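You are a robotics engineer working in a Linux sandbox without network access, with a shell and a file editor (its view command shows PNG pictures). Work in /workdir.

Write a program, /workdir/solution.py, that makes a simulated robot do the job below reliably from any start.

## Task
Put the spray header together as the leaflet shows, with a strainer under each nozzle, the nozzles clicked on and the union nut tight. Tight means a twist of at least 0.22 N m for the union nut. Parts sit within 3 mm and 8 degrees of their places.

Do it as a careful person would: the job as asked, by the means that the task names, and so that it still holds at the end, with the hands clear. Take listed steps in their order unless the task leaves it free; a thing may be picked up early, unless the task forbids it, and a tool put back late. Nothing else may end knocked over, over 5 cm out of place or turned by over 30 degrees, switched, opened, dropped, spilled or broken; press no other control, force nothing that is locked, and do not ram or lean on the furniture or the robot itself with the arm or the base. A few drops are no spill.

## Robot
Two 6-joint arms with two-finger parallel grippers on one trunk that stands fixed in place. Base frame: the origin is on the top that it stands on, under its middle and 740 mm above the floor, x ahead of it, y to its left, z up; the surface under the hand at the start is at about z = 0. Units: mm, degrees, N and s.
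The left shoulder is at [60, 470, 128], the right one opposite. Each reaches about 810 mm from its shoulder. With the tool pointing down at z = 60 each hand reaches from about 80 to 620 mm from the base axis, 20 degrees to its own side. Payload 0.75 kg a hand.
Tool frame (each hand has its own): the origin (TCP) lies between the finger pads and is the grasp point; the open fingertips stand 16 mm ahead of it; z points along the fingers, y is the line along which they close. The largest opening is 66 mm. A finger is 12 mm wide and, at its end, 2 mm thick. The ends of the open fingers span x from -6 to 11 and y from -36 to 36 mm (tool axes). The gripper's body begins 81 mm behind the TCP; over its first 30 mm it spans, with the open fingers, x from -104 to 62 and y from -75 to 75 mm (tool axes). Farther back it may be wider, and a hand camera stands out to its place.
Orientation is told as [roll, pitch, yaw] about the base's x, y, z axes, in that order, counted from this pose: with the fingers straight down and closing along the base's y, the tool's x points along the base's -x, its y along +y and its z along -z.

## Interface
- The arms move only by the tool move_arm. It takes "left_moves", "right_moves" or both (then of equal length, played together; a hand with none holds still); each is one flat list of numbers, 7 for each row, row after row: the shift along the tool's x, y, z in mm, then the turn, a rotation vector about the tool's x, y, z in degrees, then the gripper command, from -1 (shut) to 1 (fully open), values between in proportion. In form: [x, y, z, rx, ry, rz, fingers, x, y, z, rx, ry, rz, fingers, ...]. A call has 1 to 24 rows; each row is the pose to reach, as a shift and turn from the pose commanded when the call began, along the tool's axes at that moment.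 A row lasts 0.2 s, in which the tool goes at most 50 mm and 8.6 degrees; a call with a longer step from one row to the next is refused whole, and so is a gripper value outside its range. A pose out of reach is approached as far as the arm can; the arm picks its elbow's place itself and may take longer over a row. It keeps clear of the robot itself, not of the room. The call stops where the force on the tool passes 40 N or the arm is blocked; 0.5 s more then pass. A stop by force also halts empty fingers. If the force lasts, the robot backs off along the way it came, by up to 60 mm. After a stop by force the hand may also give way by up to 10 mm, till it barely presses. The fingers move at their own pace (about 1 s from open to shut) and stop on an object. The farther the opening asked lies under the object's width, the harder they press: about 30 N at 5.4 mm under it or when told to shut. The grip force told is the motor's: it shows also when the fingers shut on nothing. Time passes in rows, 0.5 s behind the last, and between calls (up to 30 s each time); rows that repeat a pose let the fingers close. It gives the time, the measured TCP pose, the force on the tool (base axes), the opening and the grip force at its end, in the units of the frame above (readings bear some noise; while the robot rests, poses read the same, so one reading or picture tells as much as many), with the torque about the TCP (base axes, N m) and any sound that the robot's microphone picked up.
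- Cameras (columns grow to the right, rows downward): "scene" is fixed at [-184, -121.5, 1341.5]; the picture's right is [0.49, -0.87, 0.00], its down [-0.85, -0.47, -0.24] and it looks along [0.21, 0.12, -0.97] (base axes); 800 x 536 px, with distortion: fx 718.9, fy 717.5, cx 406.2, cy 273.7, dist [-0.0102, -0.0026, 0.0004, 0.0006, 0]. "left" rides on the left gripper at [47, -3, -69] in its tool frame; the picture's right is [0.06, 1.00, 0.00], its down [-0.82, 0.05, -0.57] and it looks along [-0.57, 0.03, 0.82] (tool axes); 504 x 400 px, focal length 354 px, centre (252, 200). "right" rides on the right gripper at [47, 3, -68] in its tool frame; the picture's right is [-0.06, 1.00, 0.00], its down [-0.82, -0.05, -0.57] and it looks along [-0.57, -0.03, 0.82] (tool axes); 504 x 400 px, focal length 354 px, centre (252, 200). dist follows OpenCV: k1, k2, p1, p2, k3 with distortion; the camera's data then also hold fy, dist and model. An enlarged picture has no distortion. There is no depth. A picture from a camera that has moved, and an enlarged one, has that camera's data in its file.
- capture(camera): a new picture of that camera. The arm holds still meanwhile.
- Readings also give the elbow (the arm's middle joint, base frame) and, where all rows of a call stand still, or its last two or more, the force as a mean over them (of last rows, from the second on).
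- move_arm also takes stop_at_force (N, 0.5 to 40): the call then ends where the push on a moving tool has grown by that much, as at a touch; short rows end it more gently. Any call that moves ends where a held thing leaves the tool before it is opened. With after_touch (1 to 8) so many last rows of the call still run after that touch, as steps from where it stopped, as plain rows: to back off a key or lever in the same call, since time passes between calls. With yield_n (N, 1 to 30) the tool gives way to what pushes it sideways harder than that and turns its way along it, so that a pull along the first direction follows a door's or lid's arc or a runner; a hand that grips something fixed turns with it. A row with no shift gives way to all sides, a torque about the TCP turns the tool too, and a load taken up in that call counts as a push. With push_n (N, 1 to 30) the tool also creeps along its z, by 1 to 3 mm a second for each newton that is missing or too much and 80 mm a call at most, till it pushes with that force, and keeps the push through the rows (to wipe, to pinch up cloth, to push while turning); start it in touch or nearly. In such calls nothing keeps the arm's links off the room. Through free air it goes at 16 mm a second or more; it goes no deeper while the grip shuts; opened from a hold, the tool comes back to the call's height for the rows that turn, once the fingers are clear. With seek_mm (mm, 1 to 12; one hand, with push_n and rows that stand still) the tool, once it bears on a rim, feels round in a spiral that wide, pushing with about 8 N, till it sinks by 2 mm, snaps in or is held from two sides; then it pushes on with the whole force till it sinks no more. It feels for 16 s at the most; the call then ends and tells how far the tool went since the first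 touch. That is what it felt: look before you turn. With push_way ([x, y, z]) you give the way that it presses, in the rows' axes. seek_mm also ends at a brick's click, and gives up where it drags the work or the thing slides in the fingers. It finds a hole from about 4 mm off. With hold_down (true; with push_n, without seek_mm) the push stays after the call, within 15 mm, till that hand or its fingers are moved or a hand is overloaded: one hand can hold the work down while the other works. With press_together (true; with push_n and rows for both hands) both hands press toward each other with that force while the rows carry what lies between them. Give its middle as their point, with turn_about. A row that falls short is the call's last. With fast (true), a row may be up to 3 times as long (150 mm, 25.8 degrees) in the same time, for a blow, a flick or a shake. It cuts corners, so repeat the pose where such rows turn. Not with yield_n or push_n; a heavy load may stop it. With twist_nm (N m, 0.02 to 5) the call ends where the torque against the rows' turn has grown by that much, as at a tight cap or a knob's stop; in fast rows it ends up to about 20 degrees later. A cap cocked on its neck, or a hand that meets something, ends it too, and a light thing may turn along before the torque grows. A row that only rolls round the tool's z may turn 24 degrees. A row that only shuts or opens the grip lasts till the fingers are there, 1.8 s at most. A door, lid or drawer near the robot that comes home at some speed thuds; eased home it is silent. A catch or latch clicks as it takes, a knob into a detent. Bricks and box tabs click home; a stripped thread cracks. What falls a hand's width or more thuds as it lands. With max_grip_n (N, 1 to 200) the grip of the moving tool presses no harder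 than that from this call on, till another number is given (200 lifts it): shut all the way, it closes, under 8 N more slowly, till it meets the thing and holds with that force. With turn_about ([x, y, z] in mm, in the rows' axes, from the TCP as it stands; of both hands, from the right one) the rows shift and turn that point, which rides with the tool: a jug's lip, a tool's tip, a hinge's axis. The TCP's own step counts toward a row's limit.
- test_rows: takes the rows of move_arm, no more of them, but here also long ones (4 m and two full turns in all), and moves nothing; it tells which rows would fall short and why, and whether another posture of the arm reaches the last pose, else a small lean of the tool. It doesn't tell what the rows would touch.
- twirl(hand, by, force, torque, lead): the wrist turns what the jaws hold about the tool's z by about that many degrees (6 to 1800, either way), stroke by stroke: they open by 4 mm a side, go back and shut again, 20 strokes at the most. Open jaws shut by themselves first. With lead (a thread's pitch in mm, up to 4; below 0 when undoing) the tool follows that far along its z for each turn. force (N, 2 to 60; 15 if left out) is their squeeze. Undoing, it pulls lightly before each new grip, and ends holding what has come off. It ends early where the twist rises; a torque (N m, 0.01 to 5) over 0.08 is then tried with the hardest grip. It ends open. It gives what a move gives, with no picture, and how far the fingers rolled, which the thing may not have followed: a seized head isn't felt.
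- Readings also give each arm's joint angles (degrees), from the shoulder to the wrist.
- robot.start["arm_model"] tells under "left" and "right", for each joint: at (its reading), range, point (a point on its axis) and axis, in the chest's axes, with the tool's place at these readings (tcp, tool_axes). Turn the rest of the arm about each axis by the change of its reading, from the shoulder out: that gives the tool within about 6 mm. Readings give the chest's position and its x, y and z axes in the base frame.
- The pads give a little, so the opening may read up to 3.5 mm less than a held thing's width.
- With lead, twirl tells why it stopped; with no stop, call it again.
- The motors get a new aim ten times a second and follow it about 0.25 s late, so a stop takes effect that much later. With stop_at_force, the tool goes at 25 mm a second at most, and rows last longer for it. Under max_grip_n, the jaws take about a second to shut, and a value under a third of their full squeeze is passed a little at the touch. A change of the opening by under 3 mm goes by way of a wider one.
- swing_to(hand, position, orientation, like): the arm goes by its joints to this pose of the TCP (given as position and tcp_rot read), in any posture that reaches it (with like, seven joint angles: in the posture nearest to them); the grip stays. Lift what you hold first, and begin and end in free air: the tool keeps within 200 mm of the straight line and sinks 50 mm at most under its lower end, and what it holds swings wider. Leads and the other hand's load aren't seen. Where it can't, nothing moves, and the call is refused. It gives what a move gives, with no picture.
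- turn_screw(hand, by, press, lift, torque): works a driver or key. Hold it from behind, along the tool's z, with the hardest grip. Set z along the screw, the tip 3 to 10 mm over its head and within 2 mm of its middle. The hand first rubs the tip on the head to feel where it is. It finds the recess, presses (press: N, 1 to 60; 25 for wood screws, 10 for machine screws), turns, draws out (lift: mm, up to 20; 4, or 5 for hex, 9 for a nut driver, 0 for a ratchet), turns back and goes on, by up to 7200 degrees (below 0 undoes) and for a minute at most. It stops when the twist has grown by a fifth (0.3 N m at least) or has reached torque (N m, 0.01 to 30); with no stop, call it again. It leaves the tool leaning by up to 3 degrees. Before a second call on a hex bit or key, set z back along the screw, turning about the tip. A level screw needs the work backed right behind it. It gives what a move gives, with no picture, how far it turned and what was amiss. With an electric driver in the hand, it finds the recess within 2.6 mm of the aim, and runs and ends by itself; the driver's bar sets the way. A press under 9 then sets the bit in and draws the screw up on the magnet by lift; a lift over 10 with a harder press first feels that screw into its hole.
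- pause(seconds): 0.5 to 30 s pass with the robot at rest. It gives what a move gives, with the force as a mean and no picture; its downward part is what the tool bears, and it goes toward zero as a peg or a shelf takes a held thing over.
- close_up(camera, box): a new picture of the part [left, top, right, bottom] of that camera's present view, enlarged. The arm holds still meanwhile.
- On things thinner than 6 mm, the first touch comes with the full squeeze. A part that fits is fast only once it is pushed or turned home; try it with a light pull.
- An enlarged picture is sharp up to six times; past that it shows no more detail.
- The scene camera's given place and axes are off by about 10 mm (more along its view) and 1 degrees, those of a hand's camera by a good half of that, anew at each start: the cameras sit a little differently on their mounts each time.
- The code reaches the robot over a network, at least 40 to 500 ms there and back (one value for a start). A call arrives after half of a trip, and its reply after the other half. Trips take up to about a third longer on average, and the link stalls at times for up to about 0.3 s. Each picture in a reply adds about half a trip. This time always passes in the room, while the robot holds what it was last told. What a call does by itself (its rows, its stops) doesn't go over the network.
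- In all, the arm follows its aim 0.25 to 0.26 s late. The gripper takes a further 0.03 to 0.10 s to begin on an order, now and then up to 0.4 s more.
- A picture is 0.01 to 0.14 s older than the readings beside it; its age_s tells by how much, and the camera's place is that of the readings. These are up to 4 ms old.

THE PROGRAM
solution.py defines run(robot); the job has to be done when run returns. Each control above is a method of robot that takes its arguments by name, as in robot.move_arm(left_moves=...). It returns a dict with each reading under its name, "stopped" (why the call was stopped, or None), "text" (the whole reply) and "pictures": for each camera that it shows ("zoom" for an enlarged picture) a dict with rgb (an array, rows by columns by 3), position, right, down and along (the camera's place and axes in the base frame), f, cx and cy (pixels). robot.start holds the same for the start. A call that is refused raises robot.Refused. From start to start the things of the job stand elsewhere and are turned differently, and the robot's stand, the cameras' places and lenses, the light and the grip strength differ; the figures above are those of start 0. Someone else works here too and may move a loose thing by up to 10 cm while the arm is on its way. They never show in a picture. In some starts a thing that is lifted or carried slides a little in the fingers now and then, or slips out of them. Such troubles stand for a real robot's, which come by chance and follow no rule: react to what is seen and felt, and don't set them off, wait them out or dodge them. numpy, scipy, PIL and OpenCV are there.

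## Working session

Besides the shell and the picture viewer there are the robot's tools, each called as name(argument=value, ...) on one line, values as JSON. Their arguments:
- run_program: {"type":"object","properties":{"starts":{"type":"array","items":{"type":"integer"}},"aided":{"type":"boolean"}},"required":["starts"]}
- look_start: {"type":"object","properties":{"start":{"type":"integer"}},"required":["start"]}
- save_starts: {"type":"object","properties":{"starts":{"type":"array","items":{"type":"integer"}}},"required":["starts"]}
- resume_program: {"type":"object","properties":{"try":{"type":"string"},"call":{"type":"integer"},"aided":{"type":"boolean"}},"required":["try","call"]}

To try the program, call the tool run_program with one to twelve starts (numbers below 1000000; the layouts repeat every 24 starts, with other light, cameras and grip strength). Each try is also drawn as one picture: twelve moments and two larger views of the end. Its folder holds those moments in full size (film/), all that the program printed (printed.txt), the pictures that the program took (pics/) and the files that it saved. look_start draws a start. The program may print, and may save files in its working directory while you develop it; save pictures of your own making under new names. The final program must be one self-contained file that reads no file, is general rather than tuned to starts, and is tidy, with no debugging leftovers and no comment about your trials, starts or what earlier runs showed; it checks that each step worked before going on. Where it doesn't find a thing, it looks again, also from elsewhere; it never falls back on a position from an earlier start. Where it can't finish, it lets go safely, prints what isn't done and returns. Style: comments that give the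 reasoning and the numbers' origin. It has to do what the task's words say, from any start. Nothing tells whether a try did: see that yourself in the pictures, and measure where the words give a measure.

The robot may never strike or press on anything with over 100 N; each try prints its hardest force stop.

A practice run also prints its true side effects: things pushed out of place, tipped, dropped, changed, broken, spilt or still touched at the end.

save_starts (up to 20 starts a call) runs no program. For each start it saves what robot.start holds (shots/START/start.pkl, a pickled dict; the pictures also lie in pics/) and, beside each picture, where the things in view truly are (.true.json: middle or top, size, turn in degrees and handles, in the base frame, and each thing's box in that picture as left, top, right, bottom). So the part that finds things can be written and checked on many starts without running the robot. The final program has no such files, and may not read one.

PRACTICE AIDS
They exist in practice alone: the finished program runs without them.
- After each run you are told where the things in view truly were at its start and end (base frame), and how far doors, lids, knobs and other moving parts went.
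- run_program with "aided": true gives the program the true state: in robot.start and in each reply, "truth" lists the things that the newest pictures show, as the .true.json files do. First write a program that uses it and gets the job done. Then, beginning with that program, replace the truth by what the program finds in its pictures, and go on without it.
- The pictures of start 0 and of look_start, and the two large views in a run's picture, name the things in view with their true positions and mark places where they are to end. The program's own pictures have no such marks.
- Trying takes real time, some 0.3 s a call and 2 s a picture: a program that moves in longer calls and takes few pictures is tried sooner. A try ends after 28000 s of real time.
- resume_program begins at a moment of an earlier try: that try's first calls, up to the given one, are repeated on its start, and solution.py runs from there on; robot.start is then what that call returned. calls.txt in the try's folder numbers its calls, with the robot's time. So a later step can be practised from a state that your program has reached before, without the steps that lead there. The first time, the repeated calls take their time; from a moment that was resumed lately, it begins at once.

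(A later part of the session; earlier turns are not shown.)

```bash
cd /workdir; cat src/d_find.py src/e_world.py
```

```text
# The parts

class Kind:
    """A sort of part. Its profile was measured in enlarged pictures.

    probe: a ring (radius, height) on its top that shows its colour. rims: radii of the circles seen there.
    grip: the fingertips' height over its foot. sunk: how much of it a hole may hide.
    meets, seat: its foot's height over the table where it first meets its place, and where it is home.
    tilts: the leans of its axis at which it can come to rest after a fall (a nozzle also askew on a port).
    """

    def __init__(self, name, colour, shape, probe, rims, grip, meets, seat, sunk=0, tilts=()):
        self.name, self.colour, self.shape, self.probe, self.rims = name, colour, shape, probe, rims
        self.grip, self.meets, self.seat, self.tilts = grip, meets, seat, tilts
        self.upper = shape.above(sunk) if sunk else shape
        self.width = 2 * np.interp(grip + 1, *shape.outer.T[::-1])


NOZZLE = Shape([(14, 0), (14, 25.4), (12.4, 28.8), (6, 30.6), (5, 33)], [(10.7, 24), (2.75, 24.1)],
               [(14, 0), (10.7, 0), (14, 25.4), (12.4, 28.8), (5, 33), (2.75, 33)], soft=25.4)
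RESTRICTOR = Kind("flow restrictor", "green", Shape([(8, 0), (8, 28)], [(3, 28)]), (5.5, 28), (8, 3), 19, 40, 24, 16, [90])
WASHER = Kind("washer", "dark", Shape([(15, 0), (15, 8)], [(9, 0), (9, 8)]), (12, 8), (15, 9), 2, 52, 40)
TAIL = Kind("hose tail", "brass", Shape([(15, 0), (15, 3), (11.4, 3), (11.4, 37), (9.7, 43)], [(7, 43)]),
            (8.4, 43), (9.7, 7), 22, 52, 48, 0, [96])
NUT = Kind("union nut", "grey", Shape([(21, 0), (21, 17), (20.4, 20)], [(12.2, 15.5), (12.2, 20)], soft=17),
           (16, 20), (20.5, 12), 6, 91, 43)
NUT_ON_TAIL = Shape([(21, 0), (21, 17), (20.4, 20), (11.4, 20), (11.4, 42)], rims=[(21, 0), (21, 17), (20.4, 20), (11.8, 20)], soft=17)
STRAINER = Kind("strainer", "white", Shape([(5, 0), (6, 1), (6, 6), (6, 18), (6, 23), (5, 24)]), (3, 24), (5.7,), 15, 36, 24, 12, [90])
BLUE = Kind("blue nozzle", "blue", NOZZLE, (9, 28), (13.5,), 12, 48, 24, 0, [90, 151, 17])
RED = Kind("red nozzle", "red", NOZZLE, (9, 28), (13.5,), 12, 48, 24, 0, [90, 151, 17])

# The leaflet: the order of its steps, and what goes on each mouth (blue inside, red outside, then the inlet).
KINDS = [RESTRICTOR, WASHER, TAIL, NUT, STRAINER, BLUE, RED]
STACKS = [[STRAINER, BLUE if abs(a) < 90 else RED] for a, _, _ in MOUTHS[:8]] + [KINDS[:4]]


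class Part:
    """A loose part: where its foot is, and by how much and toward which heading its axis leans."""

    def __init__(self, kind, foot, tilt=0, angle=0):
        self.kind, self.foot, self.tilt, self.angle = kind, foot, tilt, angle
        self.axis = turn([0, 0, angle]) @ turn([0, tilt, 0]) @ UP

    def middle(self):
        return self.foot + self.axis * self.kind.shape.height / 2

    def spine(self):
        return np.linspace(self.foot, self.foot + self.axis * self.kind.shape.height, 3)

    def floor(self):
        """The height of its lowest point."""
        radii, heights = self.kind.shape.outer.T
        return self.foot[2] + (heights * self.axis[2] - radii * heading(self.tilt)[1]).min()

    def in_tray(self):
        return self.kind is STRAINER and not self.tilt and 2 < self.foot[2] < 10

    def bounds(self):
        """Points round it, with some margin."""
        size = np.hypot(self.kind.shape.radius, self.kind.shape.height / 2) + 3
        return self.middle() + size * np.vstack([np.eye(3), -np.eye(3)])


def tint(view, colour):
    """Mask of the pixels of a colour. The limits lie about halfway between the parts' colours and grey."""
    if not view.tints:
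        g = np.log(view.rgb.astype(np.float32) + 10)
        red, blue, light = g[..., 0] - g[..., 1], g[..., 2] - g[..., 1], g.mean(2)
        light = light - np.percentile(light[view.free > 0][::20], 60)
        plain = (abs(red) < 0.2) & (abs(blue) < 0.25)
        view.tints = {"red": (red > 0.5) & (blue > -0.4), "blue": (blue > 0.3) & (red < -0.2),
                      "green": (red < -0.3) & (blue < -0.2), "brass": (red > 0.08) & (red < 0.45) & (blue < -0.28),
                      "plain": plain, "white": plain & (light > -0.15), "grey": plain & (light < -0.1),
                      "dark": plain & (light < -0.45)}
    return view.tints[colour] * view.free


def share_of(view, colour, points):
    """The share of the visible points that show a colour."""
    points = points[view.shows(points)]
    return float(sample(tint(view, colour), view.pixels(points)).mean()) if len(points) else 0.0


def ring(r, z=0.0, count=24):
    return np.array([r * heading(a) + z * UP for a in np.arange(count) * 360 / count])


def examine(view, kind, foot, half, shape=None):
    """The best place for an upright part near foot, and how sure it is that one stands there (0 to 1)."""
    foot, match, share = view.locate(shape or kind.upper, foot, half)
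    return foot, (share > 0.45) * match * min(1.0, share_of(view, kind.colour, foot + ring(*kind.probe)) / 0.75)


def standing(view, kind):
    """What looks like upright parts of a kind in a view. Strainers in their tray stand 4 mm up."""
    z = 4.0 * (kind is STRAINER)
    places, _ = candidates(view, z + kind.probe[1], kind.rims, tint(view, kind.colour), kind.probe[0])
    found = []
    for p in places:
        raised = z and share_of(view, "plain", at(p, 0) + ring(14, 13)) < 0.5
        found.append(examine(view, kind, view.ground(view.pixels(at(p, z + kind.probe[1])), z * raised + kind.probe[1]) - kind.probe[1] * UP, 3))
    return [[Part(kind, foot)] for foot, sure in found if sure > 0.5]


FLOORS = (0, 14, 24)        # what a fallen part may lie on: the table, the tray, the header's bars


def resting(kind, spot, tilt, angle):
    """A part that rests on a level surface, with its middle over a spot of it."""
    part = Part(kind, spot, tilt, angle)
    part.foot = spot - flat(part.middle() - spot) + (spot[2] - part.floor()) * UP
    return part


def hues(view, kind, middles, axis):
    """How well the colours of a view fit a fallen part at each of these middles (0 to 1)."""
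    def probe(image, asides, lift):
        along = np.outer([-0.37, 0, 0.37], kind.shape.height * axis)
        across = np.outer(asides, kind.shape.radius * unit(np.cross(UP, axis)))
        return sample(image, view.pixels(middles[:, None, None] + along[:, None] + across + lift * UP)).mean(2)

    if kind is not STRAINER:
        return np.minimum(probe(tint(view, kind.colour), [-0.5, 0, 0.5], 0).mean(1) / 0.75, 1)
    # Its ends are brighter than its mesh and than what lies beside them, in the shade too. Blue light shows that best.
    light = np.log(view.rgb[..., 2].astype(np.float32) + 10)
    top, beside = probe(light, [-0.3, 0.3], 5), probe(light, [-1.7, 1.7], 0)
    return (np.tanh(4 * (top[:, ::2].min(1) - top[:, 1])).clip(0) * np.tanh(10 * (top - beside)[:, ::2].min(1)).clip(0)
            * probe(tint(view, "plain"), [0], 5).min(1))


def patches(view, kind):
    """Places where the colours of a view hint at a fallen part of a kind, the clearest first."""
    radius = kind.shape.radius
    places = view.ground(SIZE / 2, radius) + grid(240, 2)
    near = view.shows(places) & (np.hypot(*(places - view.eye).T[:2]) < 0.85 * view.eye[2])
    score = np.zeros(len(places), np.float32)
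    if kind is STRAINER:
        score[near] = np.max([hues(view, kind, places[near], heading(angle)) for angle in range(0, 180, 20)], 0)
        score = cv2.GaussianBlur(score.reshape(241, 241), (0, 0), 0.7)
    else:       # a patch of about its size, so neither the tape nor the tray
        score[near] = sample(tint(view, kind.colour), view.pixels(places[near]))
        inner, outer = (cv2.GaussianBlur(score.reshape(241, 241), (0, 0), radius * share) for share in (0.25, 0.8))
        score = 1.5 * (inner - outer)
    peaks = ((score == cv2.dilate(score, np.ones((9, 9)))) & (score > 0.45)).ravel()
    return places[peaks][np.argsort(-score.ravel()[peaks])[:10]]


def try_lie(view, kind, middle, half, tilt, angle, floor):
    """The best place for a part that lies like this, within `half` mm of the ray to a middle; and how sure it is."""
    rise = resting(kind, floor * UP, tilt, angle).middle()[2]
    part = resting(kind, at(view.ground(view.pixels(middle), rise), floor), tilt, angle)
    part.foot, match, share = view.locate(kind.shape, part.foot, half, part.axis)
    return part, (share > 0.6) * match * hues(view, kind, part.middle()[None], part.axis)[0]


def fallen(view, kind):
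    """What looks like fallen parts of a kind in a view; for each, the likeliest ways in which it may lie."""
    for middle in patches(view, kind) if kind.tilts else []:
        tries = [try_lie(view, kind, middle, 0.4 * kind.shape.height - 5, tilt, angle, 0)
                 for tilt in kind.tilts for angle in range(0, 180 if kind in (STRAINER, RESTRICTOR) else 360, 15)]
        tries.sort(key=lambda one: -one[1])
        if tries[0][1] > 0.35:
            yield [part for part, sure in tries[:4] if sure > 0.8 * tries[0][1]]


def refind(view, part, half):
    """A part as a view shows it within `half` mm of where it is thought to be, and how sure that is."""
    if not part.tilt:
        foot, sure = examine(view, part.kind, part.foot, half)
        if sure < 0.5:      # it may have landed upright on something
            top = part.kind.probe[1]
            feet = [view.ground(view.pixels(part.foot + top * UP), floor + top) - top * UP for floor in FLOORS]
            foot, sure = max((examine(view, part.kind, foot, half) for foot in feet), key=lambda one: one[1])
        return Part(part.kind, foot), sure
    part, sure = max((try_lie(view, part.kind, part.middle(), half, part.tilt, part.angle + swing, floor)
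                      for swing in range(-12, 13, 4) for floor in FLOORS), key=lambda one: one[1])
    return part, 1.22 * sure        # its lower edges lie in its own shadow, so it matches a fifth less well


def clutter(view, spot, radius):
    """How far a view is from showing nothing but the plain table round a spot: 0 if it does, else up to 2."""
    points = grid(radius, 1.5)
    points = spot + points[np.linalg.norm(points, axis=1) < radius]
    seen = points[view.shows(points)]
    if len(seen) < 0.6 * len(points):
        return 0.5
    edges = (sample(view.edges, view.pixels(seen))[:, 2] > 0.04 ** 2).mean()
    return max(0.97 - share_of(view, "plain", seen), 0) + max(edges - 0.015, 0)


class Grip:
    """How a part sits between the fingers.

    slant: the tool's pitch while the part is upright. foot: the part's foot from TIP, in tool axes.
    """

    def __init__(self, kind, slant):
        self.kind, self.slant, self.width = kind, slant, kind.width
        self.opening = min(self.width + 15, 66)
        self.stands = abs(slant) < 65       # whether the hand can stand the part up without meeting the table
        if abs(slant) < 30:
            self.foot = -kind.grip * self.axis()
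        else:       # from the side: round its middle, with the fingertips just past its axis
            self.foot = -0.55 * kind.shape.height * self.axis() - 3 * UP

    def axis(self):
        return turn([0, -self.slant, 0]) @ -UP

    def yaws(self, part):
        """The yaws at which the fingers close across a fallen part."""
        return part.angle + np.arange(-720, 361, 180)

    def pose(self, foot, axis, yaw):
        """The hand's pose that gives the part this foot and axis."""
        pitch = (self.slant + np.degrees(np.arctan2(axis @ heading(yaw), axis[2])) + 180) % 360 - 180
        return np.r_[foot - axes([0, pitch, yaw]) @ self.foot, 0, pitch, yaw]

    def measure(self, view):
        """Finds the part in an enlarged picture, since it may have slid or swung between the pads."""
        def place(x):
            swing = turn([0, -x[3], 0])
            return view.tip + view.tool @ (swing @ self.foot + x[:3]), view.tool @ swing @ self.axis()

        shape, slides, tries = self.kind.shape, np.arange(-8, 8.1, 0.3), []
        for depth in (-3, 0, 3, 6, 9):
            for swing in range(-20, 21, 4):
                outline = shape.outline(*place(np.array([0, 0, depth, swing])), view.eye)
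                match = view.match(outline, slides[:, None] * view.tool[:, 0]) - 0.005 * (abs(slides) + abs(depth) + abs(swing))
                tries.append((match.max(), np.array([slides[match.argmax()], 0, depth, swing])))
        starts = [x for _, x in sorted(tries, key=lambda one: -one[0])[:4]] + [np.zeros(4)]
        view = view.zoom(np.vstack([shape.outline(*place(x), view.eye)[0] for x in starts]))
        fits = [view.refine(shape, place, x, np.array([3, 0.5, 3, 4])) for x in starts]
        matches = [view.match(shape.outline(*place(x), view.eye), np.zeros((1, 3)))[0] - 0.003 * abs(x).sum() for x in fits]
        x = fits[np.argmax(matches)]
        note("  held", self.foot, self.slant, max(matches), np.array(matches), x)
        if max(matches) > 0.3:
            self.foot, self.slant = (place(x)[0] - view.tip) @ view.tool, self.slant + x[3]


class Pinch:
    """A lying part that has rolled against something, held whichever way the fingers find room.

    skew: the hand's yaw against the part's heading. At 0 or 180 they close on its sides, at 90 or 270 on its ends.
    """

    stands, slant = False, 90

    def __init__(self, kind, pitch, skew):
        self.kind, self.pitch, self.skew = kind, pitch, skew
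        self.width = abs(heading(skew)[:2]) @ [kind.width, kind.shape.height]
        self.opening = min(self.width + 12, 66)
        # The fingertips go half the radius under its axis, and 2 mm toward the side that the hand leans to.
        self.foot = -kind.shape.height / 2 * self.axis() + [-2 * np.sign(pitch), 0, kind.shape.radius / 2] @ axes([0, pitch, 0])

    def axis(self):
        return heading(-self.skew) @ axes([0, self.pitch, 0])

    def yaws(self, part):
        return part.angle + self.skew + np.arange(-720, 361, 360)

    def pose(self, foot, axis, yaw):
        return np.r_[foot - axes([0, self.pitch, yaw]) @ self.foot, 0, self.pitch, yaw]


# The table

# Points on the camera, on the gripper's body and on the wrist, from TIP in tool axes.
BODY = np.array([(x, y, -78) for x in (30, 50) for y in (-20, 0, 20)] + [*ring(45, -170, 8), *ring(45, -220, 8)]
                + [(x, y, -h) for h in (97, 127) for x in np.linspace(-107, 59, 9) for y in np.linspace(-75, 75, 8)])

# Where parts may be, and what the hands aim at to look there (x, y, yaw; mirrored for the right hand).
TABLE = np.array([(x, y, 15) for x in range(-20, 411, 25) for y in range(-525, 526, 25)], float)
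OUTLOOKS = [(x, y, yaw) for x in (80, 150, 220, 290) for y in range(0, 421, 70) for yaw in (0, -90)]


def hand_points(opening):
    """BODY, and points on the fingers, which widen toward the hand."""
    return np.vstack([BODY, [(x, side * y, -h) for h in (0, 6, 13, 22, 32, 45, 60, 78) for side in (-1, 1)
                             for x in (-5 - 0.35 * h, 0, 5 + 0.3 * h)
                             for y in (opening / 2, min(opening / 2 + 1.5 + 0.58 * h, 75))]])


class Bench:
    """What is known of the table: the header and what is on it, the loose parts, and the room among them."""

    def __init__(self, arms, header):
        self.arms, self.header, self.parts = arms, header, []
        self.level = [0] * 9        # how many parts of its stack each mouth has
        self.fast = set()           # the mouths whose nozzle has clicked or whose nut is tight
        self.failed = []            # where a part could not be picked up or put down, and with what grip
        self.relayed = False        # whether the last of the parts is on its way to a mouth
        self.back = 360.0           # the leaflet's foot is at least this far ahead

    def missing(self, kind):
        return [k for k, stack in enumerate(STACKS) if kind in stack[self.level[k]:]]

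    def posts(self, but=None):
        """Everything on the table as upright cylinders (x, y, radius, top), but for what stands at one place."""
        bars = [(a, b, 0) for a in np.linspace(-130, 130, 27) for b in (-42, 42)]
        things = [(p, 16, 24) for p in bars @ turn([0, 0, self.header[2]]).T + at(self.header, 0)]
        things.append((self.header, 33, 28))
        for k, mouth in enumerate(mouths(self.header)):
            things.append((mouth, 16 if k == 8 else 10, mouth[2]))
            things += [(mouth, kind.width / 2, kind.seat + kind.shape.height) for kind in STACKS[k][:self.level[k]]]
        for part in self.parts:
            radius = part.kind.shape.radius
            if part.foot is not but:
                things += [(p, radius, p[2] + radius * heading(part.tilt)[1]) for p in part.spine()]
        things += [((0, 0), 50, 70), ((0, 0), 18, 2000)]        # the trunk
        things += [(arm.shoulder, *size) for arm in self.arms for size in ((105, 25), (55, 170))]
        return np.array([(p[0], p[1], r, top) for p, r, top in things if but is None or span(p, but) > 3])

    def room(self, pose, hand, posts, slack=0):
        """The least distance in mm between the hand's points and anything else; the fingers' count `slack` more."""
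        p = pose[:3] + hand @ axes(pose[3:]).T
        aside = np.hypot(p[:, None, 0] - posts[:, 0], p[:, None, 1] - posts[:, 1]) - posts[:, 2]
        leaflet = 0.9 * (self.back + 0.42 * p[:, 2] - p[:, 0])       # it leans back by 24 degrees
        gaps = np.minimum(np.maximum(aside, p[:, None, 2] - posts[:, 3]).min(1), leaflet)
        return min(gaps[:len(BODY)].min(), p[:len(BODY), 2].min(), gaps[len(BODY):].min() + slack)

    def free(self, places, posts):
        """How far each of these places on the table is from anything else."""
        aside = np.linalg.norm(places[..., None, :2] - posts[:, :2], axis=-1) - posts[:, 2]
        return np.minimum(aside.min(-1), self.back - places[..., 0])

    def on_header(self, p):
        a, b, _ = abs(flat(p - at(self.header, 0)) @ turn([0, 0, self.header[2]]))
        return (a < 143 and abs(b - 42) < 18) or (a < 28 and b < 42)

    def sweep(self, places, weights, count):
        """Views from high above, each from where the most is seen of the places that have been seen the least."""
        posts, hand, options = self.posts(), hand_points(66), []
        for arm in self.arms:
            for x, y, yaw in OUTLOOKS:
                pose = aim(arm, np.array([x, y * arm.side, 0]), 330, [0, 10, yaw * arm.side])
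                if self.room(pose, hand, posts) > 30 and arm.reaches(pose):
                    R = axes(pose[3:])
                    rays = places - pose[:3] - R @ (arm.mount[0] - TIP)
                    u, v, w = (rays @ R @ arm.mount[1]).T
                    # In the picture with a margin, above or between the open fingers, and within 40 degrees of plumb.
                    shown = (abs(u) < 0.62 * w) & (abs(v) < 0.48 * w) & ((abs(u) < 0.24 * w) | (v < -0.27 * w))
                    options.append((arm, pose, shown & (np.hypot(*rays.T[:2]) < -0.85 * rays[:, 2])))
        pose = min((arm.pose() for arm in self.arms), key=lambda pose: abs(pose[1]))
        for _ in range(count):
            gains = [weights[shown].sum() * np.exp(-span(pose, other) / 700) for _, other, shown in options]
            arm, pose, shown = options.pop(np.argmax(gains))
            yield overlook(self.arms, arm, pose)
            weights[shown] *= 0.05

    # Looking at the header

    def sight(self, view, k, half, level=None):
        """Where a view shows the top of mouth k's stack, and how surely it is what it should be."""
        mouth, level = mouths(self.header)[k], self.level[k] if level is None else level
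        if level == 0:
            foot, match, share = view.locate(INLET if k == 8 else PORT, mouth, half)
            return foot, match * (share > 0.55)
        kind = STACKS[k][level - 1]
        heights = {NUT: (43, 40, 37), BLUE: (30, 24), RED: (30, 24)}.get(kind, (kind.seat,))       # loose to fast
        shape = NUT_ON_TAIL if kind is NUT else None
        return max((examine(view, kind, at(mouth, z), half, shape) for z in heights), key=lambda hit: hit[1])

    def align(self, view):
        """Fits the header's place to the ports that a view shows; says how well they showed."""
        hits = [self.sight(view, k, 6) for k in range(8)]
        good = [k for k, (_, sure) in enumerate(hits) if sure > 0.45]
        if len(good) < 4:
            return 0.0
        seen, drawn = np.array([hits[k][0][:2] for k in good]) @ [1, 1j], MOUTHS[good, :2] @ [1, 1j]
        angle = np.angle(np.vdot(drawn - drawn.mean(), seen - seen.mean()))
        middle = (seen - drawn * np.exp(1j * angle)).mean()
        self.header = np.array([middle.real, middle.imag, np.degrees(angle)])
        return sum(sure for _, sure in hits)

    def inspect(self):
        """Finds the header anew, and sees what is on each mouth."""
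        tops = {(STACKS[k][n - 1].seat + STACKS[k][n - 1].probe[1], STACKS[k][n - 1].rims) if n else EMPTY_PORT
                for k, n in enumerate(self.level[:8])}
        old = self.header[2]
        found, view = find_header(self.arms, tops)
        fits = []
        for yaw in (found[2], found[2] + 180):      # its two ends differ only by what is on them
            self.header = np.r_[found[:2], yaw]
            fits.append((self.align(view) + 0.2 * np.cos(np.radians(yaw - old)), self.header))
        self.header = max(fits, key=lambda fit: fit[0])[1]
        tops = mouths(self.header) + np.outer([12] * 8 + [25], UP)
        unseen = np.ones(9)
        for view in self.sweep(tops, unseen, 8):
            for k in np.nonzero(unseen)[0]:
                bounds = tops[k] + np.vstack([ring(22, z) for z in (-25, 25)] if k == 8 else [ring(16, z) for z in (-15, 15)])
                if view.shows(bounds).all() and span(tops[k], view.eye) < view.eye[2] - tops[k, 2] and self.review(view.zoom(bounds), k):
                    unseen[k] = 0
            if not unseen.any():
                break

    def review(self, view, k):
        """Corrects the count of the parts on mouth k by a view of it; says whether that view was clear."""
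        now = self.level[k]
        sure = {n: self.sight(view, k, 5, n)[1] for n in range(len(STACKS[k]) + 1) if abs(n - now) < 2}
        note("inspect", k, now, {n: round(float(s), 2) for n, s in sure.items()})
        if sure.get(now + 1, 0) > 0.55:
            self.level[k] += 1
        elif sure[now] < 0.35 and sure.get(now - 1, 0) > 0.6:
            self.level[k] -= 1
            self.fast.discard(k)
        return sure[self.level[k]] > 0.5

    # Looking for the loose parts

    def wanted(self):
        """The kinds of which not all are accounted for; the larger first, as a smaller may seem to lie in them."""
        kinds = sorted(KINDS, key=lambda kind: -kind.shape.radius)
        return [kind for kind in kinds if sum(part.kind is kind for part in self.parts) < len(self.missing(kind))]

    def failures(self, part):
        return [grip for middle, grip in self.failed if grip.kind is part.kind and np.linalg.norm(middle - part.middle()) < 12]

    def new(self, part):
        """Whether a part is clear of the leaflet and of the known parts, and has not proved a phantom."""
        p, radius = part.middle(), part.kind.shape.radius
        return (p[0] < 425 and part.kind in self.wanted() and len(self.failures(part)) < 4
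                and all(span(p, other.middle()) > radius + other.kind.shape.radius - 4 for other in self.parts))

    def hide_known(self, view):
        """Masks out the parts that are accounted for; not the strainers once they are all in, as a nozzle may cover one."""
        fitted = [Part(kind, at(mouth, kind.seat)) for mouth, stack, level in zip(mouths(self.header), STACKS, self.level)
                  for kind in stack[:level] if kind is not STRAINER or self.missing(STRAINER)]
        for part in self.parts + fitted:
            if view.shows(part.bounds()).any():
                view.hide(part.kind.shape, part.foot, part.axis)

    def confirm(self, view, guesses):
        """Keeps the best of some guesses at a part, if an enlarged picture bears it out and it has something to rest on."""
        close = view.zoom(guesses[0].bounds())
        part, sure = max((refind(close, guess, 3) for guess in guesses), key=lambda one: one[1])
        note("found", part.kind.name, part.middle(), part.tilt, part.angle, sure, [t[:3] for t in true(near=part.middle()) if span(t[1], part.middle()) < 30])
        if sure > 0.62 and self.new(part) and self.on_header(part.middle()) == (part.floor() > 20):
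            self.parts.append(part)

    def survey(self):
        """Looks over the table till all loose parts are found.

        Those that have fallen over, or onto the header, are looked for in a second round, when all the others
        are known and cannot pass for them.
        """
        self.parts, self.relayed = [], False
        middle = (TABLE[:, 0] > 10) & (TABLE[:, 0] < 390) & (abs(TABLE[:, 1]) < 400)
        for strays in (False, True):
            for view in self.sweep(TABLE, np.where(middle, 1.0, 0.1), 28) if self.wanted() else []:
                if strays:
                    self.hide_known(view)
                for kind in self.wanted():
                    for guesses in standing(view, kind) + (list(fallen(view, kind)) if strays else []):
                        if self.new(guesses[0]) and (strays or not self.on_header(guesses[0].foot)):
                            self.confirm(view, guesses)
                if not self.wanted():
                    break
        # A part that stands as it was set out is well clear of the leaflet; a fallen one may lie against it.
        self.back = max([self.back] + [part.middle()[0] + part.kind.shape.radius + (3 if part.tilt else 15) for part in self.parts])
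```

```bash
cd /workdir; cat src/f_plan.py; cat final.py mk.py dev/d4.py dev/q1.py
```

```text
# Choosing arm, grip and pose

SLANTS = (0, -12, 12, -22, 22)      # a slight slant of the hand lengthens its reach

# The hand pitches about 40 degrees one way and 55 the other before it meets the table, which together is the quarter
# turn that stands a lying part up. With the other slants a fallen part is first laid where there is room for that.
SIDE_SLANTS = (40, -55, 90, -90, 70, -70, 110, -110, 125, -130)


def backed(pose, grip):
    """The pose from which the empty hand looks at a part that it grips at `pose`: 38 mm short of its top."""
    angles = [0, max(pose[4], min(SLANTS)), pose[5]]        # pitched further, the camera would see the table edge on
    return np.r_[pose[:3] - (grip.kind.shape.height - grip.kind.grip + 38) * axes(angles)[:, 2], angles]


def waiting(pose, grip, attempt=0):
    """The pose from which the hand looks at a mouth: the held part is 35 mm over it, and aside so as not to hide it.

    A small part is looked over. Tail and nut fill too much of the picture, and are looked past, to the left
    or right; so are the others if the first attempt has failed.
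    """
    kind = grip.kind
    large = kind in (TAIL, NUT)
    side = (-1) ** attempt * (40 if large else 28 if attempt else 0)
    ahead = kind.shape.radius + 0.75 * grip.slant - (15 if large else 7 if attempt else -1)
    aside = ahead * heading(pose[5]) + side * heading(pose[5] + 90)
    return lifted(pose, kind.meets - kind.seat + 35) + np.r_[aside, 0, 0, 0]


def footprint(grip):
    """The radius of the spot that the held part covers when it is put down."""
    return max(grip.kind.shape.radius, 0 if grip.stands else grip.kind.shape.height / 2)


class Planner(Bench):

    def stance(self, arm, grip, part, looking=backed):
        """The best pose for holding a part where it is, and its merit; None if there is none.

        Room counts up to 14 mm. Near full stretch the arm steps coarsely, which counts against a pose.
        For a pinch the fingers may brush past what the part lies against.
        """
        middle, distance = arm.bearing(part.foot), span(part.foot, arm.shoulder)
        # Close to its base the hand fits only with its fingers closing across the line to the shoulder.
        yaws = middle + (np.arange(-165, 166, 15) if distance > 185 else np.arange(-15, 16, 5))
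        yaws = grip.yaws(part) if part.tilt else yaws
        posts, hand, options = self.posts(part.foot), hand_points(grip.opening), []
        for yaw in yaws[abs(yaws - middle) < 167]:
            pose = grip.pose(part.foot, part.axis, yaw)
            look = looking(pose, grip)
            stretch = max(arm.stretch(look), arm.stretch(lifted(pose, look[2] - pose[2])))
            if abs(pose[4]) < 62 and stretch < 594:
                room = min(self.room(pose, hand, posts, 4 * isinstance(grip, Pinch)), self.room(look, hand, posts))
                # The forearm must pass the trunk, which stands at the origin.
                forearm = np.linspace(arm.shoulder, pose[:3] - 216 * axes(pose[3:])[:, 2], 20)
                if room > 3 and np.hypot(*forearm.T[:2]).min() > 75:
                    options.append((min(room, 14) - abs(yaw - middle) / 60 - max(stretch - 565, 0) / 6, pose, look))
        for merit, pose, look in sorted(options, key=lambda option: -option[0]):
            way = [climb(arm, look)[1], look, *(lifted(pose, height) for height in (50, 35, 20, 10, 0))]
            if (arm.reaches(pose) and arm.reaches(look) and arm.reaches(way[0], 600)
                    and min(self.room(step, hand, posts) for step in climb(arm, look)) > 3
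                    and (distance > 235 and abs(pose[4]) < 30 or arm.clears(way))):
                return pose, merit
        return None

    def stance_at(self, arm, grip, k, attempt=0):
        """The same for a part at home on mouth k."""
        home = Part(grip.kind, at(mouths(self.header)[k], grip.kind.seat))
        return self.stance(arm, grip, home, looking=lambda pose, grip: waiting(pose, grip, attempt))

    def peek(self, arm, spot, yaw):
        """A pose from which a spot is seen past the side of the held part; None if neither side has room."""
        looks = [climb(arm, aim(arm, spot + side * heading(yaw + 90), 230, [0, 0, yaw], 14))[1] for side in (90, -90)]
        posts, hand = self.posts(), hand_points(66)
        return min((look for look in looks if self.room(look, hand, posts) > 20 and span(look, arm.shoulder) > 200
                    and arm.reaches(look, 600)), key=arm.stretch, default=None)

    def takes(self, part, standing_only=False):
        """The ways of taking a part (merit, arm, grip, pose), the best first.

        A grip that leads to another counts for less, and so does the sort of grip that has failed here.
        """
        grips = [Grip(part.kind, slant) for slant in (SIDE_SLANTS if part.tilt else SLANTS)]
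        pinches = [Pinch(part.kind, pitch, skew) for pitch in (0, -20, 20, -38, 33) for skew in range(0, 360, 18)]
        failures, takes = self.failures(part), []
        for choice in (grips, pinches):
            for arm, grip in product(self.arms, choice):
                if (grip.stands or not standing_only) and (stance := self.stance(arm, grip, part)):
                    failed = sum(45 * (type(other) is type(grip) and other.stands == grip.stands)
                                 + 15 * np.allclose(other.axis(), grip.axis()) for other in failures)
                    cost = abs(stance[0][4]) / 6 + 30 * (not grip.stands) + failed
                    takes.append((stance[1] - cost, arm, grip, stance[0]))
            if standing_only or not 80 < part.tilt < 120 or (takes and not failures):
                break
        return sorted(takes, key=lambda take: -take[0])

    def direct(self, part, k):
        """The best way of taking a part with which it can go straight onto mouth k; None if there is none."""
        ways = [] if part.tilt else [(take, self.stance_at(*take[1:3], k)) for take in self.takes(part)]
        return max(((take[0] + stance[1], *take[1:]) for take, stance in ways if stance), key=lambda take: take[0], default=None)

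    def spots(self, arm, grip, k=None):
        """Free spots (as a part there, and the hand's pose) from which the held part can go on toward mouth k.

        It is stood up if the grip allows that, else laid so that the next grip will.
        """
        kind, places = grip.kind, grid(300, 20) + [220, 0, 0]
        free = self.free(places, self.posts()) - footprint(grip)
        goal = arm.pose() if k is None else mouths(self.header)[k]
        for i in np.argsort(np.linalg.norm(places[:, :2] - goal[:2], axis=1) - 4 * np.minimum(free, 40)):
            p = places[i]
            reach = [span(p, each.shoulder) for each in (arm, *self.arms)]
            if free[i] < 18 or p[0] < 60 or reach[0] > 650 or min(reach) <= 235 or any(span(p, q) < 30 for q, _ in self.failed):
                continue
            if not grip.stands and span(p, (0, 0)) < 130:       # the hand will lean over, and the trunk is there
                continue
            for part in [Part(kind, p)] if grip.stands else [resting(kind, p, kind.tilts[0], a) for a in range(0, 360, 45)]:
                stance = self.stance(arm, grip, part)
                if stance and (k is None or (self.takes(part, True) if part.tilt else self.direct(part, k))):
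                    yield part, stance[0]
                    break

    def route(self, part, k):
        """The next way of taking a part toward mouth k, and whether it gets there in one go; None if there is none."""
        take = self.direct(part, k)
        if take:
            return take[1:], True
        return next(((take[1:], False) for take in self.takes(part) if next(self.spots(*take[1:3], k), None)), None)
# builds the clean solution.py
import glob,re,ast
s=''.join(open(f).read() for f in sorted(glob.glob('/workdir/src/*.py')))
s=''.join(l for l in s.splitlines(True) if not re.match(r'\s*(note|mark)\(',l))
assert not re.search(r'\b(note|mark|true|open)\(',s),re.findall(r'.*\b(?:note|mark|true|open)\(.*',s)
compile(s,'solution.py','exec'); open('/workdir/solution.py','w').write(s)
print(len(s.splitlines()),'lines; over 120:',sum(len(l)>120 for l in s.splitlines()))
# usage: mk.py experiment.py [run call]...  -> builds solution.py for practice
import sys,glob,pickle,base64
from lg import LOG
s=''.join(open(f).read() for f in sorted(glob.glob('src/*.py')))+open('dev/dbg.py').read()+open(sys.argv[1]).read()
a=sys.argv[2:]
if len(a)==1: print(list(pickle.load(open(f'runs/{a[0]}/states.pkl','rb')))); sys.exit()
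if a:
    D=[]
    for run,n in zip(a[::2],map(int,a[1::2])):
        o=[o for _,_,o in LOG(run) if o['n']<=n and 'left_position' in o][-1]
        D.append((o['time'],list(o['left_position'])+list(o['right_position']),base64.b64encode(pickle.load(open(f'runs/{run}/states.pkl','rb'))[n])))
    s+='\nSTATE=%r\n'%D
open('solution.py','w').write(s); compile(s,'solution.py','exec')
PLAN={}; ARMED=[]
def rig(r,b,kinds=3):
    rng=np.random.default_rng(int(abs(b.header[0])*1000))
    pool=[RESTRICTOR,WASHER,TAIL,NUT,STRAINER,BLUE,RED]
    for i in rng.choice(7,kinds,replace=False,p=[.15,.1,.2,.15,.2,.1,.1]): k=pool[i]; PLAN[k]=int(rng.integers(len(b.missing(k))))
    note('PLAN',{k.name:n for k,n in PLAN.items()})
    pick,drive=Job.pick,Arm.drive; armed=ARMED
    def pick2(s,arm,grip,pose,part):
        pick(s,arm,grip,pose,part)
        if part.kind in PLAN:
            PLAN[part.kind]-=1
            if PLAN[part.kind]<0: del PLAN[part.kind]; armed.append(1)
    def drive2(s,track,opening=None,**o):
        if armed and s.grip and len(track)>5:
            armed.clear(); n=int(rng.integers(2,len(track)))
            drive(s,track[:n]); g=s.grip; s.grip=None; note('DROP',g.kind.name,s.pose()); drive(s,[s.q],60); drive(s,[s.q],0); s.grip=g
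            raise Trouble('dropped')
        return drive(s,track,opening,**o)
    Job.pick,Arm.drive=pick2,drive2
class Stop(BaseException): pass
def run(robot):
    r,b=begin(robot,Job)
    try:
        b.begun='STATE' in globals()
        if not b.begun: rig(r,b)
        ts=Job.take_stock; seen=[]
        def take_stock(s):
            seen.append(sum(s.level)+len(s.fast))
            if len(seen)>4 and seen[-5]==seen[-1]: raise Stop
            if not any(a.holds() for a in s.arms): mark(s)
            ts(s); note('WANTED',[k.name for k in s.wanted()])
        Job.take_stock=take_stock
        ns=Job.next_step; last=[]
        def next_step(s):
            if not PLAN and not ARMED and not any(p.tilt for p in s.parts) and not s.wanted() and not s.relayed and len(seen)>1 and sum(s.level)+len(s.fast)>seen[-1]+1: raise Stop
            return ns(s)
        Job.next_step=next_step
        b.work(); b.leave(); note('UNDONE',b.undone())
    except Stop: note('UNDONE stop',len(seen)>4 and seen[-5]==seen[-1],b.undone()[:1])
    except Exception: note(traceback.format_exc())
    finally:
        r.save(); open('notes.txt','w').write(''.join(NOTES))
def run(robot):
    r,b=begin(robot,Job)
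    try:
        b.begun='STATE' in globals()
        b.work(); b.free_hands(); note('UNDONE',b.undone())
    except Exception: note(traceback.format_exc())
    finally:
        r.save(); open('notes.txt','w').write(''.join(NOTES))
```

```bash
cd /workdir; cat src/g_job.py src/h_run.py
```

```text
# Doing it

TIGHT = 0.5     # N m: twice what is asked, as the wrist's own friction is part of the reading

# For the planner, the shut fingertips are a part whose place is the top of a nozzle, loose (63) or home (57).
FINGERTIPS = Kind("fingertips", None, Shape([(1, 0), (1, 1)]), None, None, 0, 63, 57)


class Job(Planner):

    def __init__(self, arms, header):
        super().__init__(arms, header)
        self.begun = False      # whether anything may have happened to the header since the calibration
        self.draws = 0          # how often the tray has been drawn aside
        self.origin = None      # the last part picked up, as it was found, and the hand's pose there

    def clear_for(self, arm):
        withdraw(self.arms[arm is self.arms[0]])

    def pick(self, arm, grip, pose, part):
        kind = part.kind
        self.clear_for(arm)
        self.failed.append((part.middle(), grip))       # till it is in the hand
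        travel(arm, backed(pose, grip), opening=grip.opening)
        seen, sure = refind(arm.look(), part, 13)
        note("pick", kind.name, arm.hand, grip.slant, pose, sure, seen.foot - part.foot, type(grip).__name__, seen.angle - part.angle)
        if sure < 0.5:
            self.failed.append(self.failed[-1])     # it may be a phantom, so this counts twice
            raise Trouble(f"the {kind.name} is not at {np.round(part.foot[:2])}")
        pose = grip.pose(seen.foot, seen.axis, pose[5] + seen.angle - part.angle)
        if part.tilt:       # so low down, the height is felt for
            height = arm.touch(pose, 16, -2)
            note("  felt", height, true(near=seen.foot))
            if height > 5:
                raise Trouble(f"something is in the way beside the {kind.name}")
        else:
            arm.settle(pose)
        arm.jaws(0, max_grip_n=200)
        note("  grip", arm.width, (arm.pose() - pose)[:5])
        if not kind.width - 4 < arm.width < grip.width + 2:        # the pads give, so it reads up to 3.5 mm less
            raise Trouble(f"the {kind.name} was not gripped")
        pose = arm.pose()
        centred = grip.foot * [0, 1, 0]     # the closing fingers draw it to their middle
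        grip.foot = (seen.foot - pose[:3]) @ axes(pose[3:]) * [1, 0, 1] + centred
        arm.grip, self.origin = grip, (seen, pose)
        self.failed.pop()
        self.parts.remove(part)

    def release(self, arm):
        """Opens the jaws, lifts the hand straight off the part and looks at it."""
        grip, arm.grip, here = arm.grip, None, arm.pose()
        look = backed(here, grip)
        arm.jaws(grip.opening)
        arm.move(lifted(here, 0.7 * (look[2] - here[2])), look)
        return arm.look()

    def choose_spot(self, arm, k):
        """Looks at one free spot after another till one is bare: its clutter, the part there and the hand's pose.

        Failing that, it takes the one that shows least on it; with no free spot, the part's old place.
        """
        seen = []
        for part, pose in self.spots(arm, arm.grip, k):
            middle = at(part.middle(), 0)
            if all(span(middle, other.middle()) > 30 for _, other, _ in seen):
                look = self.peek(arm, middle, pose[5])
                if look is not None:
                    travel(arm, look)
                seen.append((0.5 if look is None else clutter(arm.look(), middle, footprint(arm.grip) + 14), part, pose))
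                note("put", middle, pose, seen[-1][0])
                if seen[-1][0] == 0 or len(seen) == 10:
                    break
        return min(seen, key=lambda spot: spot[0], default=(0.5, *self.origin))

    def put(self, arm, k=None):
        """Sets the held part down on the table."""
        grip = arm.grip
        doubt, part, pose = self.choose_spot(arm, k)
        if abs(grip.slant) < 30:
            grip.measure(arm.look())
        pose = grip.pose(part.foot, part.axis, pose[5])
        travel(arm, lifted(pose, 30))
        height = arm.touch(pose, 20 if doubt else 5, -7)      # what showed there may be tape, or the tray
        if height > 6:
            self.failed.append((part.middle(), grip))
            raise Trouble(f"the {grip.kind.name} met something on its way down")
        part, sure = refind(self.release(arm), part, 13)
        note("  stands", height, sure, part.middle(), part.tilt, part.angle, true(near=part.foot))
        if sure < 0.42:
            raise Trouble(f"the {grip.kind.name} did not stay where it was put")
        self.parts.append(part)

    def take_aim(self, arm, k, attempt):
        """Looks at mouth k and at the held part; the pose that brings that home, or None if the mouth is not seen."""
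        grip = arm.grip
        stance = self.stance_at(arm, grip, k, attempt)
        if stance is None:
            return None
        travel(arm, waiting(stance[0], grip, attempt))
        view = arm.look()
        mouth, sure = self.sight(view, k, 8)
        note("fit", k, attempt, stance[0], sure, flat(mouth - mouths(self.header)[k]))
        if sure < (0.5 if self.level[k] else 0.65):      # an empty mouth has no colour to vouch for it
            return None
        grip.measure(view)
        return grip.pose(at(mouth, grip.kind.seat), UP, stance[0][5])

    def enter(self, arm, home, attempt):
        """Lowers the held part into its place; says whether it got there. If not, it is lifted off again."""
        grip, kind = arm.grip, arm.grip.kind
        depth = kind.meets - kind.seat
        arm.move(lifted(home, depth + 22))
        arm.descend(lifted(home, depth + 4))
        note("  over", (arm.pose() - home)[:5], true(kind.name.split()[-1], home))
        # Heights may be 2 to 3 mm off. A nozzle is only slid on here: the port's rim stops it at 12, the bead at 6.
        nozzle = kind.shape is NOZZLE
        enough, entered = (9, 10) if nozzle else (-7, 2.5) if kind is TAIL else (1.5, min(depth - 4.5, 6))
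        height = arm.press(home, 6, lambda h: 0.5 * h - 3 if 16 < h < depth - 4 else 3.5, enough)
        note("  seat", height, False, true(kind.name.split()[-1], home))
        if height > entered and (attempt > 1 or not nozzle):        # seeking might click a nozzle on askew
            arm.seek()
            height = arm.pose()[2] - home[2] - 1.5 * (not nozzle)
            note("  sought", height, arm.reply["stopped"], true(kind.name.split()[-1], home))
        if height < entered or arm.snapped:
            return True
        arm.move(lifted(arm.pose(), depth + 20 - height))
        return False

    def fit(self, arm, k):
        """Brings the held part home on mouth k, lets go and sees that it stays there."""
        kind, unseen, arm.snapped = arm.grip.kind, 0, False
        for attempt in range(5):
            home = self.take_aim(arm, k, attempt)
            unseen += home is None
            if unseen > 1:
                raise Trouble(f"the place for the {kind.name} is not where it was")
            if home is not None and self.enter(arm, home, attempt):
                break
        else:
            raise Trouble(f"the {kind.name} does not go into its place")
        _, sure = self.sight(self.release(arm), k, 8, self.level[k] + 1)
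        if arm.snapped:
            self.fast.add(k)
        note("  fitted", sure, true(kind.name.split()[-1], mouths(self.header)[k]))
        if sure < 0.5:
            raise Trouble(f"the {kind.name} was not seen in its place")
        self.level[k] += 1

    def draw_tray(self, blocked):
        """Draws the tray 20 mm off the arm's base, by the nearest strainer that can be gripped."""
        for part in sorted(self.parts, key=lambda part: span(part.foot, blocked.foot)):
            if part.in_tray() and (takes := self.takes(part)):
                _, arm, grip, pose = takes[0]
                self.pick(arm, grip, pose, part)
                arm.move(arm.pose() + np.r_[20 * heading(arm.bearing(blocked.foot)), 0, 0, 0], speed=5)
                self.release(arm)
                break
        self.draws += 1
        self.survey()

    def bring(self, kind, k):
        """Takes one part a stage nearer to mouth k: onto it, or onto a spot from which that can be done."""
        # Mouths are served from the left, so the part nearest the left arm goes first. One that has fallen onto the
        # header is in the way, other fallen ones wait till there is more room, and one just set down goes on.
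        parts = sorted((part for part in self.parts if part.kind is kind),
                       key=lambda part: (part.floor() < 20, part.tilt, span(part.foot, self.arms[0].shoulder)))
        parts, self.relayed = self.parts[-1:] if self.relayed else parts, False
        for part in parts:
            if part.in_tray() and self.draws < 2 and not self.takes(part):
                return self.draw_tray(part)
            if route := self.route(part, k):
                break
        else:
            raise Trouble(f"no {kind.name} was found{' within reach' if parts else ''}")
        (arm, grip, pose), direct = route
        self.pick(arm, grip, pose, part)
        if self.on_header(part.foot):
            arm.move(lifted(arm.pose(), 30), speed=10)
        if direct:
            self.fit(arm, k)
        else:
            self.put(arm, k)
            self.relayed = True

    def click(self, k):
        """Presses a nozzle home with the shut fingertips; if it will not snap, it is left to be taken off again.

        Pressed by its sides it would tip, as they lie so near its foot. It snaps at 8 to 15 N.
        """
        top = at(mouths(self.header)[k], FINGERTIPS.seat)
        arms = sorted(self.arms, key=lambda arm: span(arm.shoulder, top))
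        ways = ((arm, grip, stance[0]) for grip in (Grip(FINGERTIPS, slant) for slant in SLANTS) for arm in arms
                if (stance := self.stance(arm, grip, Part(FINGERTIPS, top))))
        arm, grip, home = next(ways, [None] * 3)
        if arm is None:
            raise Trouble("a nozzle is out of reach")
        self.clear_for(arm)
        arm.snapped = False
        for force in (20, 26, 30):
            travel(arm, backed(home, grip), opening=30)
            foot, sure = self.sight(arm.look(), k, 8)
            note("click", k, arm.hand, grip.slant, home, sure, true("nozzle", foot))
            if sure < 0.4:
                raise Trouble("a nozzle is not where it was")
            home[:2] = foot[:2]
            arm.move(lifted(home, 32), opening=0)
            arm.descend(lifted(home, 10))
            arm.press(home, force, lambda height: 3)
            note("  pressed", (arm.pose() - home)[:3], arm.push, arm.snapped, true("nozzle", foot))
            arm.move(lifted(arm.pose(), 30))
            note("  clicked", true("nozzle", foot))
            if arm.snapped:
                return self.fast.add(k)
        self.level[k] -= 1
        self.parts.append(Part(STACKS[k][-1], foot))
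        self.relayed = True

    def tighten(self):
        """Runs the nut down in long strokes with a light grip, then pulls it tight in small steps."""
        inlet = mouths(self.header)[8]
        arm = min(self.arms, key=lambda arm: span(arm.shoulder, inlet))
        self.clear_for(arm)

        def around(z, yaw):     # the wrist rolls about the TCP; the nut's middle goes a third of the way from there to TIP
            return np.r_[at(inlet, z) + 0.67 * flat(axes([0, 0, yaw]) @ TIP), 0, 0, yaw]

        posts, hand = self.posts(inlet), hand_points(60)
        runs = [[]]
        for yaw in arm.bearing(inlet) + np.arange(150, -151, -10):
            if self.room(around(43, yaw), hand, posts) > 4:
                runs[-1].append(yaw)
            else:
                runs.append([])
        yaws = max(runs, key=len)
        if len(yaws) < 5:
            raise Trouble("there is no room to turn the nut")
        for stroke in range(2200 // int(yaws[0] - yaws[-1] - 25)):      # some three turns of 2 mm bring it home
            # Each stroke may drag the header a little, so the nut is sighted anew from above.
            travel(arm, around(ALOFT, yaws[0]), opening=60)
            inlet, sure = self.sight(arm.look(), 8, 10)
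            note("nut", arm.hand, yaws[0], yaws[-1], sure, inlet, true("header"))
            if sure < 0.5:
                raise Trouble("the nut is not where it was")
            self.header[:2] = inlet[:2]
            arm.settle(around(inlet[2] + NUT.grip, yaws[0]))
            arm.jaws(0, max_grip_n=15)
            if not -4 < arm.width - NUT.width < 3:
                raise Trouble("the nut was not gripped")
            snug = arm.roll(arm.pose()[5] - yaws[-1] - 25, 2, twist_nm=0.15)
            note("  stroke", yaws[0] - arm.pose()[5], arm.twist, arm.width, snug)
            tight = snug and self.pull_tight(arm, yaws[-1])
            arm.jaws(60, max_grip_n=200)
            arm.move(lifted(arm.pose(), 50), around(ALOFT, arm.pose()[5]))
            if tight:
                self.fast.add(8)
                return self.inspect()
        raise Trouble("the nut does not come tight")

    def pull_tight(self, arm, last_yaw):
        """Turns the gripped nut on in small steps; says whether it came tight before the wrist ran out of room.

        The header begins to turn on the table at about 0.6 N m, so a twist that stays high counts as well.
        """
        arm.jaws(0, max_grip_n=200)
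        twists = [0, 0, 0]
        while arm.pose()[5] > last_yaw:
            arm.roll(3 if len(twists) == 3 or twists[-1] > 0.15 else 8)
            note("  pull", arm.twist)
            twists.append(arm.twist)
            if twists[-1] > TIGHT or min(twists[-4:]) > 0.7 * TIGHT:
                return True
        return False

    def next_step(self):
        """The first step of the leaflet that is still open, as a function; None if there is none."""
        order = np.argsort(-mouths(self.header)[:, 1])
        for kind in KINDS:
            for k in order:
                stack, level = STACKS[k], self.level[k]
                if stack[level:level + 1] == [kind]:
                    return lambda: self.bring(kind, k)
                if stack[-1] is kind and level == len(stack) and k not in self.fast:
                    return self.tighten if kind is NUT else lambda: self.click(k)
        return None

    def free_hands(self):
        """Puts down what is held, opens the jaws and parks both arms."""
        for arm in self.arms:
            if arm.holds():
                self.put(arm)
            arm.grip = None
            if arm.opening == 0:
                arm.jaws(min(max(arm.width + 15, 30), 66), max_grip_n=200)
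        for arm in sorted(self.arms, key=lambda arm: arm.pose()[2]):
            withdraw(arm)

    def undone(self):
        """What is still open, in words."""
        todo = [f"{len(self.missing(kind))} x {kind.name} not fitted" for kind in KINDS if self.missing(kind)]
        loose = [stack[-1] for k, stack in enumerate(STACKS) if self.level[k] == len(stack) and k not in self.fast]
        return todo + [f"{kind.name} not {'tight' if kind is NUT else 'clicked on'}" for kind in loose]

    def take_stock(self):
        """With empty hands: what is on the header, and where the other parts are."""
        self.free_hands()
        if self.begun:
            self.inspect()
        self.begun = True
        if self.undone():
            self.survey()

    def work(self):
        """Works through the leaflet. It takes stock at the start, after any trouble and at the end.

        It gives up after twelve steps or troubles in a row that have brought it no further.
        """
        best, idle, unsure = 0, 0, True
        while idle < 12:
            try:
                if unsure or not self.undone():
                    self.take_stock()
                    if not self.undone():
                        return
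                    unsure = False
                mark(self)
                self.next_step()()
            except (Trouble, ValueError) as trouble:        # the latter from a fit that has nothing to go by
                note("TROUBLE", trouble, [t for t in true() if t[2] > 10])
                print(f"Taking stock, as {trouble}.")
                unsure = True
            progress = sum(self.level) + len(self.fast)
            best, idle = max(best, progress), 0 if progress > best else idle + 1

    def leave(self):
        """Empties and parks the hands, and tells how far the job has got."""
        for _ in range(4):
            try:
                self.free_hands()
                break
            except Trouble as trouble:
                print(f"The hands are not yet clear, as {trouble}.")
        print("Not done: " + "; ".join(self.undone()) + "." if self.undone() else "The spray header is assembled.")


def run(robot):
    arms = [Arm(robot, hand) for hand in ("left", "right")]
    try:
        job = Job(arms, calibrate(arms))
    except Trouble as trouble:
        print(f"Not done: nothing has been fitted, as {trouble}.")
        return
    try:
        job.work()
    finally:
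        job.leave()
```

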